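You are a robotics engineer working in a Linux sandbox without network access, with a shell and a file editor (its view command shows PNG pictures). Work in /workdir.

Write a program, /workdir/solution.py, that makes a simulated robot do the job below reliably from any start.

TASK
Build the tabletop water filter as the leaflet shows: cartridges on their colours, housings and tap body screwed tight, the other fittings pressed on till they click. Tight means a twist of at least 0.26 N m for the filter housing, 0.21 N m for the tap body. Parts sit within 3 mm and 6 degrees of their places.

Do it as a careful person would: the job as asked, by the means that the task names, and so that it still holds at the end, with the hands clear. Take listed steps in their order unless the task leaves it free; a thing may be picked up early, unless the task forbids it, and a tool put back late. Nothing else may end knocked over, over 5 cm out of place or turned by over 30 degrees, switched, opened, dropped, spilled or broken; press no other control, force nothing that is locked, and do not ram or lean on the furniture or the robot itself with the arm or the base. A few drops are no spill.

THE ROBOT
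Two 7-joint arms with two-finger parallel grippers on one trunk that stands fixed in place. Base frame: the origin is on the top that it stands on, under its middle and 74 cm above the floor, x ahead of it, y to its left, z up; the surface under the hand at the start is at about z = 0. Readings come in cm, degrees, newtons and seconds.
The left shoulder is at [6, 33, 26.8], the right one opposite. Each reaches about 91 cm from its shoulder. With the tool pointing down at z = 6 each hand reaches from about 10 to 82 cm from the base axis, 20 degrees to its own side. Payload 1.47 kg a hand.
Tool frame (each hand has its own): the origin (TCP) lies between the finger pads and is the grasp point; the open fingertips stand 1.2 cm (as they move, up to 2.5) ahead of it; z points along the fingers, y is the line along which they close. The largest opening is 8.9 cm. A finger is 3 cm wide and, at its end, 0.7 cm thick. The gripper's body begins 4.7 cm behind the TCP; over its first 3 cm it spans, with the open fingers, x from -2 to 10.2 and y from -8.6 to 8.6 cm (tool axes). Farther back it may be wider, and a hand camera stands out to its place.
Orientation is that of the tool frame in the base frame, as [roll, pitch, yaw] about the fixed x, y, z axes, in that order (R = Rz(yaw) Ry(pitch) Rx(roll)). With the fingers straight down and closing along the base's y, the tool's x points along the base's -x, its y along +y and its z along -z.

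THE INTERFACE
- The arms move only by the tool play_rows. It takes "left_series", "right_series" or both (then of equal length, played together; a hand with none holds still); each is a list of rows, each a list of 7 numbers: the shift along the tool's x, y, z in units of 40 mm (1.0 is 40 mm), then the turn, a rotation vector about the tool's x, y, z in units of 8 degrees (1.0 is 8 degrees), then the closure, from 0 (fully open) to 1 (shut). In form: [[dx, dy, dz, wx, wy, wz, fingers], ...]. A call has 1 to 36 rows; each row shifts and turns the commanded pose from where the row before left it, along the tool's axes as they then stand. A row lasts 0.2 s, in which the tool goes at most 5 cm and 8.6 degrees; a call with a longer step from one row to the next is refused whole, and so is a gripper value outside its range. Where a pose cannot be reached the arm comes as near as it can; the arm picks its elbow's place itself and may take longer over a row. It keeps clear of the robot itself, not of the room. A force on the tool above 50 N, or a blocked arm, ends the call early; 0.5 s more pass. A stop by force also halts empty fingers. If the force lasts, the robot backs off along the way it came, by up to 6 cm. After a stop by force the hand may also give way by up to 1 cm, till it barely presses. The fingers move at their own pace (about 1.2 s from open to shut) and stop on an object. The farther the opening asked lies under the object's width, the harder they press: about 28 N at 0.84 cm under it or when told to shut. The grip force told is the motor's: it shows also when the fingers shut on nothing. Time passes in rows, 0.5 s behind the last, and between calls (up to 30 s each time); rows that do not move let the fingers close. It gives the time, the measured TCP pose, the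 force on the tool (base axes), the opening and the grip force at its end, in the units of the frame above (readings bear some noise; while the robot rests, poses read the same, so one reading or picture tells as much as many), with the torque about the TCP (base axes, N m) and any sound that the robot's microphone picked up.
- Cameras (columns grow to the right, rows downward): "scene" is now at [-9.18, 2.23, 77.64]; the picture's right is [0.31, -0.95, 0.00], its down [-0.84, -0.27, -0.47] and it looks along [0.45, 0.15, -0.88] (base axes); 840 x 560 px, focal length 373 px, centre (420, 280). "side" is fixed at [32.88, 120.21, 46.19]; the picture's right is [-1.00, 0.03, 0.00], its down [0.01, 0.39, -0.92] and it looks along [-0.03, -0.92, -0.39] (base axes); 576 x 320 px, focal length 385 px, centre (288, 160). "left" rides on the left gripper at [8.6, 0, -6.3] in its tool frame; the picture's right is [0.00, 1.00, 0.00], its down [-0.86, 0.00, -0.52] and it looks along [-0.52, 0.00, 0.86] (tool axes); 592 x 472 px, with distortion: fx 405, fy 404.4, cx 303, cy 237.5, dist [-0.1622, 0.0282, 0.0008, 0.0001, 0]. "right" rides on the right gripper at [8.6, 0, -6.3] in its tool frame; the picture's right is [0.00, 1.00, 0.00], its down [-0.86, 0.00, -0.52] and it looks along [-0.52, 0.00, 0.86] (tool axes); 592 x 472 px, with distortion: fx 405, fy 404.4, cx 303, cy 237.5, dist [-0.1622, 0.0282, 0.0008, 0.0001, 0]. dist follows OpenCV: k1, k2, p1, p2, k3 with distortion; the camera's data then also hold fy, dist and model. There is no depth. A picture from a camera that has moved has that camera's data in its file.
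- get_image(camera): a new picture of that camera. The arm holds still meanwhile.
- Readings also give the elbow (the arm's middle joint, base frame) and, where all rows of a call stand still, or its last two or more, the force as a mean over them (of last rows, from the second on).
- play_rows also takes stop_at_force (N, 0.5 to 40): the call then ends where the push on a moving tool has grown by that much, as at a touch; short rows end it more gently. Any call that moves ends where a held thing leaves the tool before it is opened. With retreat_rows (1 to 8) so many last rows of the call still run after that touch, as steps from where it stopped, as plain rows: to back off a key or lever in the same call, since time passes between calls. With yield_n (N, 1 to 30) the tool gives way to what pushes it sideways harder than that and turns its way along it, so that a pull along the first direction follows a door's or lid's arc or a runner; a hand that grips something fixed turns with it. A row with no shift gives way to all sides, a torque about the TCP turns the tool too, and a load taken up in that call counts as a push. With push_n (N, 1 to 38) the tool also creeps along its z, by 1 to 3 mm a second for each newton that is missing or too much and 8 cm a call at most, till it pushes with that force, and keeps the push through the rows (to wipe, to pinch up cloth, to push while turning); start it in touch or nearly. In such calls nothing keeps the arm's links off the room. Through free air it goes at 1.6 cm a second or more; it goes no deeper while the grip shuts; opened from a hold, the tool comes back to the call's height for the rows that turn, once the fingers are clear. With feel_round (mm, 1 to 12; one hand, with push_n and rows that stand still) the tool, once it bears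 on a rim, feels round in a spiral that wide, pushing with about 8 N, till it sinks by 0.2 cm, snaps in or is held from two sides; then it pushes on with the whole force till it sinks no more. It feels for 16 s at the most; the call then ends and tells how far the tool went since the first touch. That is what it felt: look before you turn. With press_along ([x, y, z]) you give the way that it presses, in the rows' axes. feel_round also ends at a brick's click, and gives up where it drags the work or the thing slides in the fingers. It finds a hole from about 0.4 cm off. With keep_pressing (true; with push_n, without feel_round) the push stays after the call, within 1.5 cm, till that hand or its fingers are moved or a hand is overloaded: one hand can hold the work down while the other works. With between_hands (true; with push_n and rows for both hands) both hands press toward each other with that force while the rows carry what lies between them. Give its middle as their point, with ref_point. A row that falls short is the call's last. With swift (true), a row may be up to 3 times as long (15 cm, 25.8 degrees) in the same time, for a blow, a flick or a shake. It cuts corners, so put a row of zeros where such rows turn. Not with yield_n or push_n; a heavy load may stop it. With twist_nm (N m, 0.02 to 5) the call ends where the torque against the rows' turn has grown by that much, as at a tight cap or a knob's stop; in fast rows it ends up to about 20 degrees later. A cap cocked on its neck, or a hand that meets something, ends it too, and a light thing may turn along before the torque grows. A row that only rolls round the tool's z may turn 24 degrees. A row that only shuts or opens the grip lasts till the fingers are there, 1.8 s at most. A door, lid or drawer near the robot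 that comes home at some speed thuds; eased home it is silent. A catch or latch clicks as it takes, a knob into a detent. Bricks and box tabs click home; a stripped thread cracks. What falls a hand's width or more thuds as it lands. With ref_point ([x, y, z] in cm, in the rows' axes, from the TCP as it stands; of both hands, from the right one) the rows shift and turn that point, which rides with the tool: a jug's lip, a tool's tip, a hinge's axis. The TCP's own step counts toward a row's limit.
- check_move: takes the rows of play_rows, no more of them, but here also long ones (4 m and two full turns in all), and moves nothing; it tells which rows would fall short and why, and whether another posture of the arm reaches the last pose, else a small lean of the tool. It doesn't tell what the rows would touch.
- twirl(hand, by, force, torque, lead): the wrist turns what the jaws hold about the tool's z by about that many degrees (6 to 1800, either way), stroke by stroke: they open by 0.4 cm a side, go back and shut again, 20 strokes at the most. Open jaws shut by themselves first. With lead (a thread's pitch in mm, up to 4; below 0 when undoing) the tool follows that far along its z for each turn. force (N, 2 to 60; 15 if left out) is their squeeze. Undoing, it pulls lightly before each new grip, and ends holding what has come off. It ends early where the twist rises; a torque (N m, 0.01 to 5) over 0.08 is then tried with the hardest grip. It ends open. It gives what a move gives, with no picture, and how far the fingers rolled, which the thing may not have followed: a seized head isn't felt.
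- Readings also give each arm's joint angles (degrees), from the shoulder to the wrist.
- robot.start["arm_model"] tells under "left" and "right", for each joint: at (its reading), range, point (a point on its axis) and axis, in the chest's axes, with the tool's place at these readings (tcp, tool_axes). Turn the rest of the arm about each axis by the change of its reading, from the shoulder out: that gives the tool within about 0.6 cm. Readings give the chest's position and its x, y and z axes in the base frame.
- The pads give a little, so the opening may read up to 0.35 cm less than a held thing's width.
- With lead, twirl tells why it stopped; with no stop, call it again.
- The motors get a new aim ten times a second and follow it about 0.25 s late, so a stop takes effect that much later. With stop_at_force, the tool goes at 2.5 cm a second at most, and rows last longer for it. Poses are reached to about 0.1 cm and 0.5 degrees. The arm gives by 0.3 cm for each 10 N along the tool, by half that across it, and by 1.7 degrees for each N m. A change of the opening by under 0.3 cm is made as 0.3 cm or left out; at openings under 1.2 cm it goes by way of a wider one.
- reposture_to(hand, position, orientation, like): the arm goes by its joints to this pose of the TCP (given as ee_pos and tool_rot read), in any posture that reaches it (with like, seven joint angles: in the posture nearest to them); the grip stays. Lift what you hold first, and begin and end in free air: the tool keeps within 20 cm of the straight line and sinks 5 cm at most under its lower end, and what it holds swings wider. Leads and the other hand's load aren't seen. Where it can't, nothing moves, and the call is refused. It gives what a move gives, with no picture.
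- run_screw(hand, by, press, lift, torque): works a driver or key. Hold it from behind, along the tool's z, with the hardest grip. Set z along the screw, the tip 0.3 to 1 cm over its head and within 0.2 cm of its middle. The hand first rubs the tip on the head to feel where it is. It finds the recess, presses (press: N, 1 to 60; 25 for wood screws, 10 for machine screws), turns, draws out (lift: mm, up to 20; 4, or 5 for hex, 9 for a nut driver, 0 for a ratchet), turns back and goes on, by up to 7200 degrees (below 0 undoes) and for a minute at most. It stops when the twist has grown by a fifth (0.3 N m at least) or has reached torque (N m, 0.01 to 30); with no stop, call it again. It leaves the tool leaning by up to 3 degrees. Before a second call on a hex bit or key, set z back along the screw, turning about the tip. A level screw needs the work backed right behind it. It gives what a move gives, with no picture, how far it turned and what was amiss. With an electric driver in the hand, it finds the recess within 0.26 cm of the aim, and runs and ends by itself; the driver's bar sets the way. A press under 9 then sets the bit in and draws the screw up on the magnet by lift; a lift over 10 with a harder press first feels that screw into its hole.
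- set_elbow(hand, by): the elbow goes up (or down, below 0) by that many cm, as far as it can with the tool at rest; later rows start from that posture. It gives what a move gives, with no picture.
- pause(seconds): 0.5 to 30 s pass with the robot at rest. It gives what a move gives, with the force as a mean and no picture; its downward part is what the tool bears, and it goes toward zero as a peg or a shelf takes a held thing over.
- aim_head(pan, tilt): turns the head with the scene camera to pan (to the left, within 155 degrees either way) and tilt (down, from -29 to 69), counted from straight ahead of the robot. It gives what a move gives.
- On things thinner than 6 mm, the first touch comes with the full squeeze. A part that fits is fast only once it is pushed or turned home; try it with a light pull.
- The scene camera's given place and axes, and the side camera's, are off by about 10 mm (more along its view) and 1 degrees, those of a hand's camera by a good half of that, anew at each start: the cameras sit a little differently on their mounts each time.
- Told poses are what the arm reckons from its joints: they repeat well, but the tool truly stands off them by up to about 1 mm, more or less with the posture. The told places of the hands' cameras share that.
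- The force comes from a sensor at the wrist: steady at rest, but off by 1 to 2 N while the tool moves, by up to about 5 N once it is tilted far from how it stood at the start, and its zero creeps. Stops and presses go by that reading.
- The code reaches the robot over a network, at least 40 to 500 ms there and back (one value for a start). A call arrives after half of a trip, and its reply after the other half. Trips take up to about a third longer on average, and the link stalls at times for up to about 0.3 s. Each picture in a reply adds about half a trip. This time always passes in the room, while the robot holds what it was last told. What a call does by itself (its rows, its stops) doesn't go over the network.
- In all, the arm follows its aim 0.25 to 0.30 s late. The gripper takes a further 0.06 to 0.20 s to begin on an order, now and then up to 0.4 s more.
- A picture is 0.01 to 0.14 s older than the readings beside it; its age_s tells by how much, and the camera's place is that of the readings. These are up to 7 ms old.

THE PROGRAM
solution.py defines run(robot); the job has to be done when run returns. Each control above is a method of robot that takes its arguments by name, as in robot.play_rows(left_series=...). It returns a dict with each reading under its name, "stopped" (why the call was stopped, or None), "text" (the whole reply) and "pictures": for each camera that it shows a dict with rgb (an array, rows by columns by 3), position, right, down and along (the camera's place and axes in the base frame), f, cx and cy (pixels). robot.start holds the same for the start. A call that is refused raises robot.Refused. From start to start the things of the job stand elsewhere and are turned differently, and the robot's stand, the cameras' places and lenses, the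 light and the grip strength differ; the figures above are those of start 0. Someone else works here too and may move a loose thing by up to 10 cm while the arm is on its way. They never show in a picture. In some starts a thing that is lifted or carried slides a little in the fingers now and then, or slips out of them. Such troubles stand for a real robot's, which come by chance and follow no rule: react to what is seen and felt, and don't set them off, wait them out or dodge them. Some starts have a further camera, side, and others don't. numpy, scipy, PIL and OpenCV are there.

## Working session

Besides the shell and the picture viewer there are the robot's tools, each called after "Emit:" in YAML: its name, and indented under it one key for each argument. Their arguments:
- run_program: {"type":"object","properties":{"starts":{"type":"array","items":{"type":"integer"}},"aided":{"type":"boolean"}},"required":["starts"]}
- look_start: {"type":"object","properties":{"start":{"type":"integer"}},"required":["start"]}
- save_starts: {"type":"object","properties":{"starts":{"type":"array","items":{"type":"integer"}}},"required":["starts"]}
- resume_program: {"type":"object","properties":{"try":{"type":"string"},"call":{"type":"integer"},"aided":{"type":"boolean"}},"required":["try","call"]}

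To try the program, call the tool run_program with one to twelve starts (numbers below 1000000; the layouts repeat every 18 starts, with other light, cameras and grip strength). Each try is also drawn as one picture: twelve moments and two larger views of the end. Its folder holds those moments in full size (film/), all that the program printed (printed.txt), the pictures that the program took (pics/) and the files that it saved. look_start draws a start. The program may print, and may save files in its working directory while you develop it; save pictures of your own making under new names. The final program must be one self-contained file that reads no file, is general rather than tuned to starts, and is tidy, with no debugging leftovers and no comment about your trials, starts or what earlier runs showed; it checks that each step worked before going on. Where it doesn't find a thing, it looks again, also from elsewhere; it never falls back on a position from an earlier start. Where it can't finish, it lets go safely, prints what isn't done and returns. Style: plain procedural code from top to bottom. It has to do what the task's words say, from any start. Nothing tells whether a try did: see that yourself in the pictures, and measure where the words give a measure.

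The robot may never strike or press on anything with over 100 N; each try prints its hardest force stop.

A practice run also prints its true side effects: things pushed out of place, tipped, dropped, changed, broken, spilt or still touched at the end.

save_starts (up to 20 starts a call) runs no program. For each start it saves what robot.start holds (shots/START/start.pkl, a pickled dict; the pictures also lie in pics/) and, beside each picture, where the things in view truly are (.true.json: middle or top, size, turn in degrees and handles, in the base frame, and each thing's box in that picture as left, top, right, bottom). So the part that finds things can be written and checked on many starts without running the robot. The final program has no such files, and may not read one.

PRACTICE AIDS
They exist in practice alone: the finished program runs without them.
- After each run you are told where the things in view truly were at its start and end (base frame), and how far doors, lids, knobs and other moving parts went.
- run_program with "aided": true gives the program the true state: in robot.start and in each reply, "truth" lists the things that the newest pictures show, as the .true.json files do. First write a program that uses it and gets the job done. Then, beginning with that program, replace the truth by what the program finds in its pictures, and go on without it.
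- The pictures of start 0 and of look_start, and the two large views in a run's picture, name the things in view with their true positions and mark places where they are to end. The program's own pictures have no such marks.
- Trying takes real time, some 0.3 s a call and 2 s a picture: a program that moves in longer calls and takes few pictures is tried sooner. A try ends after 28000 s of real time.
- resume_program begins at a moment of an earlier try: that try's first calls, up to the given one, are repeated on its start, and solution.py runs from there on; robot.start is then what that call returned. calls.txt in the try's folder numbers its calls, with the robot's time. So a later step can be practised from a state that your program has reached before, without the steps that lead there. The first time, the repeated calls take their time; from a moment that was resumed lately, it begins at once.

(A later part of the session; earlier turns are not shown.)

```bash
cd /workdir && wc -l src/*.py && cat src/10_head.py src/20_arm.py src/30_move.py
```

```text
   106 src/10_head.py
   155 src/20_arm.py
   293 src/30_move.py
   148 src/40_shapes.py
   270 src/50_see.py
   190 src/60_find.py
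   127 src/65_room.py
   322 src/70_plan.py
   115 src/75_survey.py
   423 src/80_handle.py
   138 src/90_job.py
  2287 total
"""Builds the tabletop water filter as its leaflet shows.

Lengths are in cm and angles in degrees. Poses are 4 x 4 matrices in the robot's base frame.
"""
import time
from contextlib import suppress
from functools import lru_cache
from itertools import islice, pairwise, product, takewhile

import cv2
import numpy as np
from scipy.spatial.transform import Rotation

HANDS = ("left", "right")
SIDE = {"left": 1, "right": -1}
OTHER = {"left": "right", "right": "left"}
FULL_OPEN = 8.89
UP = np.array([0.0, 0.0, 1.0])

S = {}  # all that the program knows at the moment


class Trouble(Exception):
    """A step did not work."""


class Moved(Exception):
    """A thing was seen to lie otherwise than was thought."""


class Lost(Exception):
    """A thing is neither in the fingers nor where it was."""


class Halt(Exception):
    """To go on might do harm."""


# ---------------------------------------------------------------- poses

def turn(axis, degrees):
    """The pose that turns about an axis through the origin."""
    x, y, z = np.asarray(axis, float) / np.linalg.norm(axis)
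    k = np.array([[0, -z, y], [z, 0, -x], [-y, x, 0]])
    pose = np.eye(4)
    pose[:3, :3] += np.sin(np.radians(degrees)) * k + (1 - np.cos(np.radians(degrees))) * k @ k
    return pose


def shift(x, y, z):
    pose = np.eye(4)
    pose[:3, 3] = x, y, z
    return pose


def placed(x, y, z, yaw=0.0):
    return shift(x, y, z) @ turn(UP, yaw)


def about(point, degrees):
    """The pose that turns about the upright through a point."""
    return placed(*point, degrees) @ shift(*-point)


def raised(pose, height, slant=UP):
    return shift(*(height * slant)) @ pose


def inverse(pose):
    back = np.eye(4)
    back[:3, :3] = pose[:3, :3].T
    back[:3, 3] = -pose[:3, :3].T @ pose[:3, 3]
    return back


def carry(pose, points):
    return points @ pose[:3, :3].T + pose[:3, 3]


def nudged(pose, change):
    """The pose shifted by change[:3] and turned by the rotation vector change[3:], in its own axes."""
    step = shift(*change[:3])
    step[:3, :3] = cv2.Rodrigues(np.radians(np.asarray(change[3:], float)))[0]
    return pose @ step


def turn_vector(matrix):
    return np.degrees(cv2.Rodrigues(np.ascontiguousarray(matrix[:3, :3]))[0].ravel())


def wrap(degrees):
    return (degrees + 180) % 360 - 180


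def bearing(vector):
    return np.degrees(np.arctan2(vector[1], vector[0]))


def heading(degrees):
    return np.array([np.cos(np.radians(degrees)), np.sin(np.radians(degrees)), 0.0])


def pointing_down(point, yaw, tilt=0.0):
    """A tool pose with the camera's side toward yaw; tilt lifts that side."""
    return placed(*point, yaw) @ turn((0, 1, 0), -tilt) @ np.diag([1.0, -1.0, -1.0, 1.0])


# ---------------------------------------------------------------- the robot's shape

def read_pose(hand):
    pose = shift(*S["reading"][hand + "_ee_pos"])
    pose[:3, :3] = Rotation.from_euler("xyz", S["reading"][hand + "_tool_rot"], degrees=True).as_matrix()
    return pose


def tool(hand):
    """The tool's pose: by the newest picture if nothing has moved since, or else as read."""
    return S["fine"][hand] if hand in S["fine"] else read_pose(hand)


def joints(hand):
    return np.array(S["reading"][hand + "_joint angles"], float)


def opening(hand):
    return S["reading"][hand + "_opening"]


def felt(hand):
    """The force and the torque on the tool, beyond what was read when it was last tared."""
    return np.r_[S["reading"][hand + "_contact_force"], S["reading"][hand + "_torque"]] - S[hand]["zero"]


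def tare(hand):
    S[hand]["zero"] = S[hand]["zero"] + felt(hand)


def fingertip(width):
    """How far the fingertips stand ahead of the TCP at this opening."""
    return np.sqrt(5.5 ** 2 - (width / 2 - 0.9) ** 2) - 3.0


def learn_arms(start):
    for hand in HANDS:
        model = start["arm_model"][hand]
        chest = np.array(start["chest position"], float)
        axes = np.array(model["axis"], float)
        axes /= np.linalg.norm(axes, axis=1)[:, None]
        rest = shift(*(model["tcp"] + chest))
        rest[:3, :3] = Rotation.from_matrix(np.array(model["tool_axes"]).T).as_matrix()
        cross = np.array([[[0, -z, y], [z, 0, -x], [-y, x, 0]] for x, y, z in axes])
        S[hand] = {"at": np.array(model["at"]), "range": np.array(model["range"]), "rest": rest,
                   "points": np.array(model["point"]) + chest, "axes": axes, "cross": cross,
                   "grip": FULL_OPEN, "load": None, "zero": np.zeros(6), "mount": MOUNT, "bias": np.eye(4),
                   "finger margin": 90, "white": np.ones(3, np.float32)}
    S["margin"] = MARGINS[0]
    choose_park(PARKS[0])


def forward(hand, angles):
    """The tool's pose and each joint's point and axis at these joint angles."""
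    arm = S[hand]
    change = np.radians(angles - arm["at"])[:, None, None]
    turns = np.eye(3) + np.sin(change) * arm["cross"] + (1 - np.cos(change)) * (arm["cross"] @ arm["cross"])
    steps = np.zeros((7, 4, 4))
    steps[:, :3, :3], steps[:, 3, 3] = turns, 1
    steps[:, :3, 3] = arm["points"] - np.einsum("nij,nj->ni", turns, arm["points"])
    for k in range(1, 7):
        steps[k] = steps[k - 1] @ steps[k]
    points = np.einsum("nij,nj->ni", steps[:, :3, :3], arm["points"]) + steps[:, :3, 3]
    return steps[6] @ arm["rest"], points, np.einsum("nij,nj->ni", steps[:, :3, :3], arm["axes"])


def solve(hand, angles, goal, rounds=6):
    """The joint angles nearest to the given ones that reach the goal, or None."""
    for _ in range(rounds):
        pose, points, axes = forward(hand, angles)
        miss = np.r_[(goal[:3, 3] - pose[:3, 3]) / 30, np.radians(turn_vector(goal @ inverse(pose)))]
        size = np.linalg.norm(miss)
        if size < 0.004:
            return angles
        arms = (pose[:3, 3] - points) / 30
        sweep = axes[:, [1, 2, 0]] * arms[:, [2, 0, 1]] - axes[:, [2, 0, 1]] * arms[:, [1, 2, 0]]
        jacobian = np.hstack([sweep, axes])
        step = jacobian @ np.linalg.solve(jacobian.T @ jacobian + 5e-4 * np.eye(6), miss)
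        angles = angles + np.degrees(step * min(1, 0.5 / np.abs(step).max()))
    return None


def joint_margin(hand, angles):
    low, high = S[hand]["range"].T
    return min((angles - low).min(), (high - angles).min())


def arm_balls(hand, angles):
    """Balls (x, y, z, radius) that hold the arm: 5 for the column, 4 for the shoulder, 7 to the elbow, 9 to the flange."""
    pose, points, axes = forward(hand, angles)
    shoulder, elbow, wrist = points[1], points[3], points[4]
    upper = (points[2] - shoulder) / np.linalg.norm(points[2] - shoulder)
    fore = axes[4] * np.sign(axes[4] @ (wrist - elbow))
    bulge = -SIDE[hand] * axes[1]
    balls = [(shoulder - UP * 20.8, 7.5), (shoulder - (1.5, 0, 20.3), 7.3), (shoulder - UP * 14.5, 6.7),
             (shoulder - UP * 9.5, 6.7), (shoulder - UP * 4.5, 6.9), (shoulder, 5.8),
             (shoulder + 7 * bulge, 6.0), (shoulder + 8 * bulge + 7 * upper, 5.5),
             (shoulder + 6 * bulge + 13 * upper, 5.5)]
    balls += [(shoulder + k * upper, 5.5) for k in (12, 18, 24)]
    balls += [(elbow + k * axes[3], 5.5) for k in (-5, 0, 5)] + [(wrist - 30 * fore, 5.5)]
    balls += [(wrist - k * fore, 5.0) for k in (24, 18, 12, 6, 0)]
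    balls += [((wrist + pose[:3, 3] - 24.7 * pose[:3, 2]) / 2, 5.0)]
    balls += [(pose[:3, 3] - k * pose[:3, 2], 4.4) for k in (25, 20, 15)]
    return pose, np.array([[*centre, radius] for centre, radius in balls])


MARGINS = ((1, 2.2), (1, 0.9), (0.2, 0.4), (-0.4, 0.6))  # room from the robot, and more from its arms; the roomiest first
MAST = np.array([[0, 0, 2, 6.8], [0, 0, 6, 6.5], [0, 0, 10, 6.0], [5, 0, 10.5, 3.5]]
                + [[-0.15 * k, 0, 11 + k, 3.5] for k in range(5, 66, 5)], float)


@lru_cache(maxsize=200)
def gripper_points(width):
    """Points on the gripper's skin in the tool frame: those of the fingers, and those of the rest."""
    tip, half = fingertip(width), width / 2
    fingers = [(x, side * (half + out), tip - back)
               for back, thick in ((0, 0.7), (0.8, 1.45), (1.7, 1.45), (2.6, 1.45), (3.5, 1.45), (4.4, 1.45))
               for x in (-1.5, -0.75, 0, 0.75, 1.5) for out in (0, thick) for side in (-1, 1)]
    swing = np.radians(54.15) - np.arcsin((half - 0.9) / 5.5)
    heel, knee = np.array([half + 1.45, tip - 4.4]), np.array([3.5 + 5.3 * np.cos(swing), 5.3 * np.sin(swing) - 8.95])
    rest = [(x, side * y, z) for part in np.linspace(1 / 6, 1, 6) for y, z in [heel + part * (knee - heel)]
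            for x in np.array([-1, 0, 1]) * (1.5 if part < 0.7 else 0.9) for side in (-1, 1)]
    rest += [(x, y, -5.0) for x in (-1.8, 0, 1.8) for y in np.linspace(-5.2, 5.2, 7)]
    for z, wide, long in ((-7.7, 2.4, 5.4), (-9.5, 3.3, 5.2), (-12, 3.9, 4.6)):
        rest += [(wide * np.cos(a), long * np.sin(a), z) for a in np.radians(np.arange(0, 360, 22.5))]
    rest += [(x, y, z) for x, z in ((6.9, -5.9), (9.0, -4.65), (10.3, -6.7), (8.2, -8.0), (-5.5, -10.5), (-5.5, -14.5))
             for y in (-1.4, 0, 1.4)]
    rest += [(x, 0, z) for x, z in ((6.5, -9.5), (5.0, -11.0))]
    return np.array(fingers, float), np.array(rest, float)


def hand_points(width, load=None):
    return np.vstack(gripper_points(width) + (() if load is None else (load,)))


def standing_balls(hand, angles):
    """Balls round an arm that stands still, with its gripper."""
    pose, balls = arm_balls(hand, angles)
    spots = np.array([(0, 0, -9, 5), (0, 5, -5, 4), (0, -5, -5, 4), (0, 4, 0, 2.5), (0, -4, 0, 2.5), (9, 0, -7, 3)], float)
    moving = np.vstack([balls[5:], np.c_[carry(pose, spots[:, :3]), spots[:, 3]]])
    return np.vstack([balls[:5], moving + (0, 0, 0, S["margin"][1])])


def self_gap(hand, angles, points, others):
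    """The least distance of the arm and the given tool points from the rest of the robot, and the arm's balls."""
    pose, balls = arm_balls(hand, angles)
    skin = carry(pose, points)
    fixed = np.vstack([others, balls[:5], balls[5:12] + (0, 0, 0, 0.7 * S["margin"][1])])
    gap = (np.linalg.norm(skin[:, None] - fixed[:, :3], axis=2) - fixed[:, 3]).min()
    for moving, still in ((balls[9:], others), (balls[19:], balls[:9])):
        apart = np.linalg.norm(moving[:, None, :3] - still[:, :3], axis=2) - moving[:, 3:] - still[:, 3]
        gap = min(gap, apart.min())
    return gap, balls


# ---------------------------------------------------------------- moving

CELL, MAP_CORNER, MAP_SHAPE = 0.25, np.array([-60.0, -120.0]), (640, 960)
TRAVEL_HEIGHT = 12.5  # what travels stays above every loose thing
ROLL_LIMIT = 165  # of the last joint
PARKS = (115, 160)  # bearings at which an idle arm's shoulder bulges away from the middle of the table


def cells(points):
    index = ((points[..., :2] - MAP_CORNER) / CELL).astype(int)
    return np.clip(index[..., 0], 0, MAP_SHAPE[0] - 1), np.clip(index[..., 1], 0, MAP_SHAPE[1] - 1)


def widened(heights, margin):
    size = 2 * int(round(margin / CELL)) + 1
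    return cv2.dilate(heights, cv2.getStructuringElement(cv2.MORPH_ELLIPSE, (size, size)))


def headroom(heights, points):
    """How far the points stay above the height map at the least (over the last axis of a stack)."""
    return (points[..., 2] - heights[cells(points)]).min(axis=-1)


def polar(hand, pose):
    """A pose as bearing and distance from the shoulder, height, lean (two numbers) and yaw, both from the bearing."""
    offset = pose[:3, 3] - S[hand]["points"][1]
    local = turn(UP, -bearing(offset)) @ pose
    lean = np.cross(-UP, local[:3, 2])
    angle = np.degrees(np.arctan2(np.linalg.norm(lean), -local[2, 2]))
    lean *= angle / max(np.linalg.norm(lean), 1e-9)
    yaw = bearing((nudged(np.eye(4), np.r_[0, 0, 0, -lean]) @ local)[:3, 0])
    return np.array([bearing(offset), np.hypot(*offset[:2]), pose[2, 3], lean[0], lean[1], yaw])


def from_polar(hand, values):
    around, distance, height, lean_x, lean_y, yaw = values
    x, y, _ = S[hand]["points"][1] + distance * heading(around)
    return nudged(placed(x, y, height, around), (0, 0, 0, lean_x, lean_y, 0)) @ pointing_down((0, 0, 0), yaw)


def rows_apart(start, goal, step=4.9):
    return max(np.linalg.norm((goal - start)[:3, 3]) / step, np.linalg.norm(turn_vector(inverse(start) @ goal)) / 8.4)


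def line(start, goal, step=4.9):
    """Poses on the straight way to the goal, a row apart."""
    way, rotation = goal[:3, 3] - start[:3, 3], turn_vector(inverse(start) @ goal)
    count = int(rows_apart(start, goal, step)) + 1
    return [shift(*(way * k / count)) @ nudged(start, np.r_[0, 0, 0, rotation * k / count])
            for k in range(1, count + 1)]


def through(start, corners):
    """Poses on the straight ways from corner to corner, a row apart."""
    poses = [start]
    for corner in corners:
        if np.abs(corner - poses[-1]).max() > 1e-3:
            poses += line(poses[-1], corner)
    return poses[1:]


def roll_sense(hand):
    """1 where the last joint turns the tool about its z, -1 where against it."""
    return np.sign(S[hand]["axes"][6] @ S[hand]["rest"][:3, 2])


def lean(pose):
    return np.degrees(np.arccos(np.clip(-pose[2, 2], -1, 1)))


def posture(hand, pose):
    """The joint angles that put the tool at the pose with the elbow up, or None."""
    angles, place = np.array([0, 0, 0, 100.0, 0, 80, 0]), polar(hand, pose)
    if place[1] > 84:
        return None
    home = polar(hand, forward(hand, angles)[0])
    angles[0] = np.sign(S[hand]["axes"][0][2]) * wrap(place[0] - home[0])
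    angles[6] = roll_sense(hand) * home[5]
    for part in (0.5, 1):
        angles = solve(hand, angles, from_polar(hand, [place[0], *(home + part * (place - home))[1:5], 0]), 12)
        if angles is None:
            return None
    angles[6] = wrap(angles[6] + turn_vector(inverse(forward(hand, angles)[0]) @ pose)[2] * roll_sense(hand))
    return angles if abs(angles[6]) < ROLL_LIMIT else None


def is_clear(hand, angles, points, others, room):
    """Whether the arm keeps off its joints' ends, the rest of the robot and the room."""
    if angles is None or joint_margin(hand, angles) < 6:
        return False
    apart, balls = self_gap(hand, angles, points[::3], others)
    return apart > S["margin"][0] and headroom(room["widest"], balls[12:, :3] - balls[12:, 3:] * UP) > 0.5


def follow(hand, angles, poses, points, others, room):
    """The joint angles after rows through the poses, or None where the arm cannot go or would touch something."""
    for pose in poses:
        angles = None if angles is None else solve(hand, angles, pose)
        if not is_clear(hand, angles, points, others, room):
            return None
    return angles


def rest_of_robot(hand):
    return np.vstack([MAST, standing_balls(OTHER[hand], joints(OTHER[hand]))])


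def lacking_height(pose, points, room, floor):
    """How far the tool has to be raised to be above the floor and well above all that is under it."""
    skin = carry(pose, points)
    return max(2.2 - headroom(room["wide"], skin), floor - skin[:, 2].min())


def exits(pose, points, room, extra):
    """The ways from a pose to the height of travel, as corners: straight up, or first back along a leaning tool."""
    ways = [[pose]]
    for lift in sorted({max(1.5 - headroom(room["roomy"], carry(pose, points)), 0), 0}, reverse=True):
        back = line(raised(pose, lift), raised(pose, lift) @ shift(0, 0, -11), 1)
        if lean(pose) > 10 and all(headroom(room["roomy"], carry(spot, points)) > 0.5 for spot in back):
            ways.append([pose, raised(pose, lift), back[-1]])
    return [way + [raised(way[-1], max(lacking_height(way[-1], points, room, TRAVEL_HEIGHT) + extra, 0))] for way in ways]


def sweep(stops, step):
    """Joint angles on the even way from stop to stop, at most step apart."""
    return [angles for first, last in pairwise(stops)
            for angles in np.linspace(first, last, int(np.abs((last - first) * (1, 1, 1, 1, 1, 1, 0.4)).max() / step) + 2)[1:]]


def route(hand, start, angles, goal, points, room, others):
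    """A free way to the goal: poses up, stops in joint angles, poses down, and the angles at its end; or None."""
    if np.linalg.norm((goal - start)[:2, 3]) < 6 and np.linalg.norm(turn_vector(inverse(start) @ goal)) < 35:
        level = line(raised(start, max(goal[2, 3] - start[2, 3], 0)), raised(goal, max(start[2, 3] - goal[2, 3], 0)), 1)
        lift = max(0.8 - min(headroom(room["near"], carry(pose, points)) for pose in level), 0)
        poses = through(start, [raised(start, level[0][2, 3] + lift - start[2, 3]), raised(level[-1], lift), goal])
        end = follow(hand, angles, poses, points, others, room)
        if end is not None:
            return poses, [], [], end
    for extra in (0.5, 5, 12):
        for out, into in product(exits(start, points, room, extra), exits(goal, points, room, extra)):
            up, down = through(start, out), through(into[-1], into[::-1])
            first, last = follow(hand, angles, up, points, others, room), posture(hand, into[-1])
            end = follow(hand, last, down, points, others, room)
            if first is None or end is None:
                continue
            for stops in ([first, last], [first, np.r_[first[0], last[1:]], last], [first, np.r_[last[0], first[1:]], last]):
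                if all(lacking_height(forward(hand, angles)[0], points, room, TRAVEL_HEIGHT) < 0.7
                       and is_clear(hand, angles, points, others, room) for angles in sweep(stops, 6)):
                    return up, stops, down, end
    return None


def command(name, **arguments):
    """Calls one of the robot's controls and keeps its readings."""
    try:
        S["reading"], S["fine"] = getattr(S["robot"], name)(**arguments), {}
    except S["robot"].Refused as refusal:
        raise Trouble("a move was refused: %s" % refusal) from None
    S["heard"] += str(S["reading"].get("heard") or "")
    if "left the tool" in (S["reading"].get("stopped") or ""):
        raise Lost("it has slipped out of the fingers")
    return S["reading"]


def rows_through(start, poses, width):
    rows = []
    for pose in poses:
        step = inverse(start) @ pose
        closure = np.clip(1 - width / FULL_OPEN, 0, 1)
        rows.append([float(value) for value in (*step[:3, 3] / 4, *turn_vector(step) / 8, closure)])
        start = pose
    return rows


def play(hand, poses, **options):
    """Takes the tool through the poses; returns why it stopped early, or None."""
    for first in range(0, len(poses), 34):
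        part = poses[first:first + 34]
        part = line(tool(hand), part[0], 4.98) + part[1:]
        reply = command("play_rows", **{hand + "_series": rows_through(tool(hand), part, S[hand]["grip"])}, **options)
        if reply["stopped"]:
            return reply["stopped"]
    return None


def check_free(hand, stopped):
    """Checks that a move through free air has met nothing; the robot also stops by itself short of its own body."""
    if stopped and "near" not in stopped:
        S["bumps"] += 1
        raise (Halt if S["bumps"] > 2 else Trouble)("the %s arm has met something" % hand)


def go(hand, poses):
    """Takes the tool through the poses in free air; returns whether it got to the last."""
    if poses:
        check_free(hand, play(hand, poses + poses[-1:]))
    return not poses or np.linalg.norm(tool(hand)[:3, 3] - poses[-1][:3, 3]) < 0.6


def swing(hand, angles, halvings=3):
    """Takes the arm by its joints to the angles, in shorter swings if a long one is refused; returns whether it could."""
    pose = forward(hand, angles)[0]
    rotation = Rotation.from_matrix(pose[:3, :3]).as_euler("xyz", degrees=True)
    try:
        reply = command("reposture_to", hand=hand, position=pose[:3, 3].tolist(), orientation=rotation.tolist(),
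                        like=angles.tolist())
    except Trouble:
        return halvings > 0 and all(swing(hand, stop, halvings - 1) for stop in ((joints(hand) + angles) / 2, angles))
    check_free(hand, reply["stopped"])
    return not reply["stopped"]


def tool_points(hand):
    return hand_points(max(S[hand]["grip"], opening(hand)), S[hand]["load"])


def free_way(hand, goal, margins=MARGINS):
    """A route from where the arm is, with the first of the margins that allows one."""
    for S["margin"] in margins:
        way = route(hand, tool(hand), joints(hand), goal, tool_points(hand), S["room"], rest_of_robot(hand))
        if way:
            return way
    return None


def park_pose(hand):
    return from_polar(hand, [SIDE[hand] * S["park"], 42, 44, 0, 0, 0])


def choose_park(around):
    S["park"] = around
    for hand in HANDS:
        S[hand]["parked"] = posture(hand, park_pose(hand))


def back_off(hand):
    """Moves the tool a little, the way that takes the arm farthest from the rest of the robot."""
    start, points, others, options = tool(hand), tool_points(hand), rest_of_robot(hand), []
    for *step, roll in product((-2.5, 0, 2.5), (-2.5, 0, 2.5), (0, 2.5), (-25, 0, 25)):
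        poses = line(start, shift(*step) @ start @ turn(UP, roll), 1)
        angles = solve(hand, joints(hand), poses[-1], 12)
        if (angles is not None and joint_margin(hand, angles) > 6
                and all(headroom(S["room"]["near"], carry(pose, points)) > 0.3 for pose in poses)):
            options.append((self_gap(hand, angles, points, others)[0], poses))
    if options:
        play(hand, max(options, key=lambda option: option[0])[1], stop_at_force=8)


def drive(hand, up, stops, down, end):
    """Follows a route, in rows if the posture stays good that way, or else by joints; returns whether it got through."""
    corners = [tool(hand)] + up
    for pose, beyond in pairwise(forward(hand, angles)[0] for angles in sweep(stops, 1)):
        corners += [pose] if rows_apart(corners[-1], beyond) > 1 else []
    poses = through(tool(hand), corners + [forward(hand, last)[0] for last in stops[-1:]] + down)
    by_rows = follow(hand, joints(hand), poses, tool_points(hand), rest_of_robot(hand), S["room"])
    if not stops or by_rows is not None and np.abs(by_rows - end).max() < 20:
        return go(hand, poses)
    return go(hand, up) and all(swing(hand, angles) for angles in sweep(stops, 80)) and go(hand, down)


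def travel(hand, goal, detour=True):
    """Takes the tool to the goal through free air; out of a tight spot it backs off first, or goes by way of its park."""
    for attempt in range(4):
        way = free_way(hand, goal)
        if way and drive(hand, *way):
            return
        note("no way" if not way else "fell short", hand, attempt, said())
        if detour and attempt == 1:
            park(hand)
        elif detour and attempt > 1 and not way:
            break
        else:
            back_off(hand)
    raise Trouble("there is no free way for the %s hand" % hand)


def is_parked(hand):
    return np.linalg.norm(tool(hand)[:3, 3] - park_pose(hand)[:3, 3]) < 2


def park(hand):
    """Takes the arm out of the way."""
    if not is_parked(hand):
        travel(hand, park_pose(hand), False)


def make_room(hand):
    """Parks the other arm; a hand that is close to that arm's shoulder is taken away first."""
    if not is_parked(OTHER[hand]) and np.linalg.norm((tool(hand)[:3, 3] - S[OTHER[hand]]["points"][1])[:2]) < 35:
        with suppress(Trouble):
            park(hand)
    park(OTHER[hand])
```

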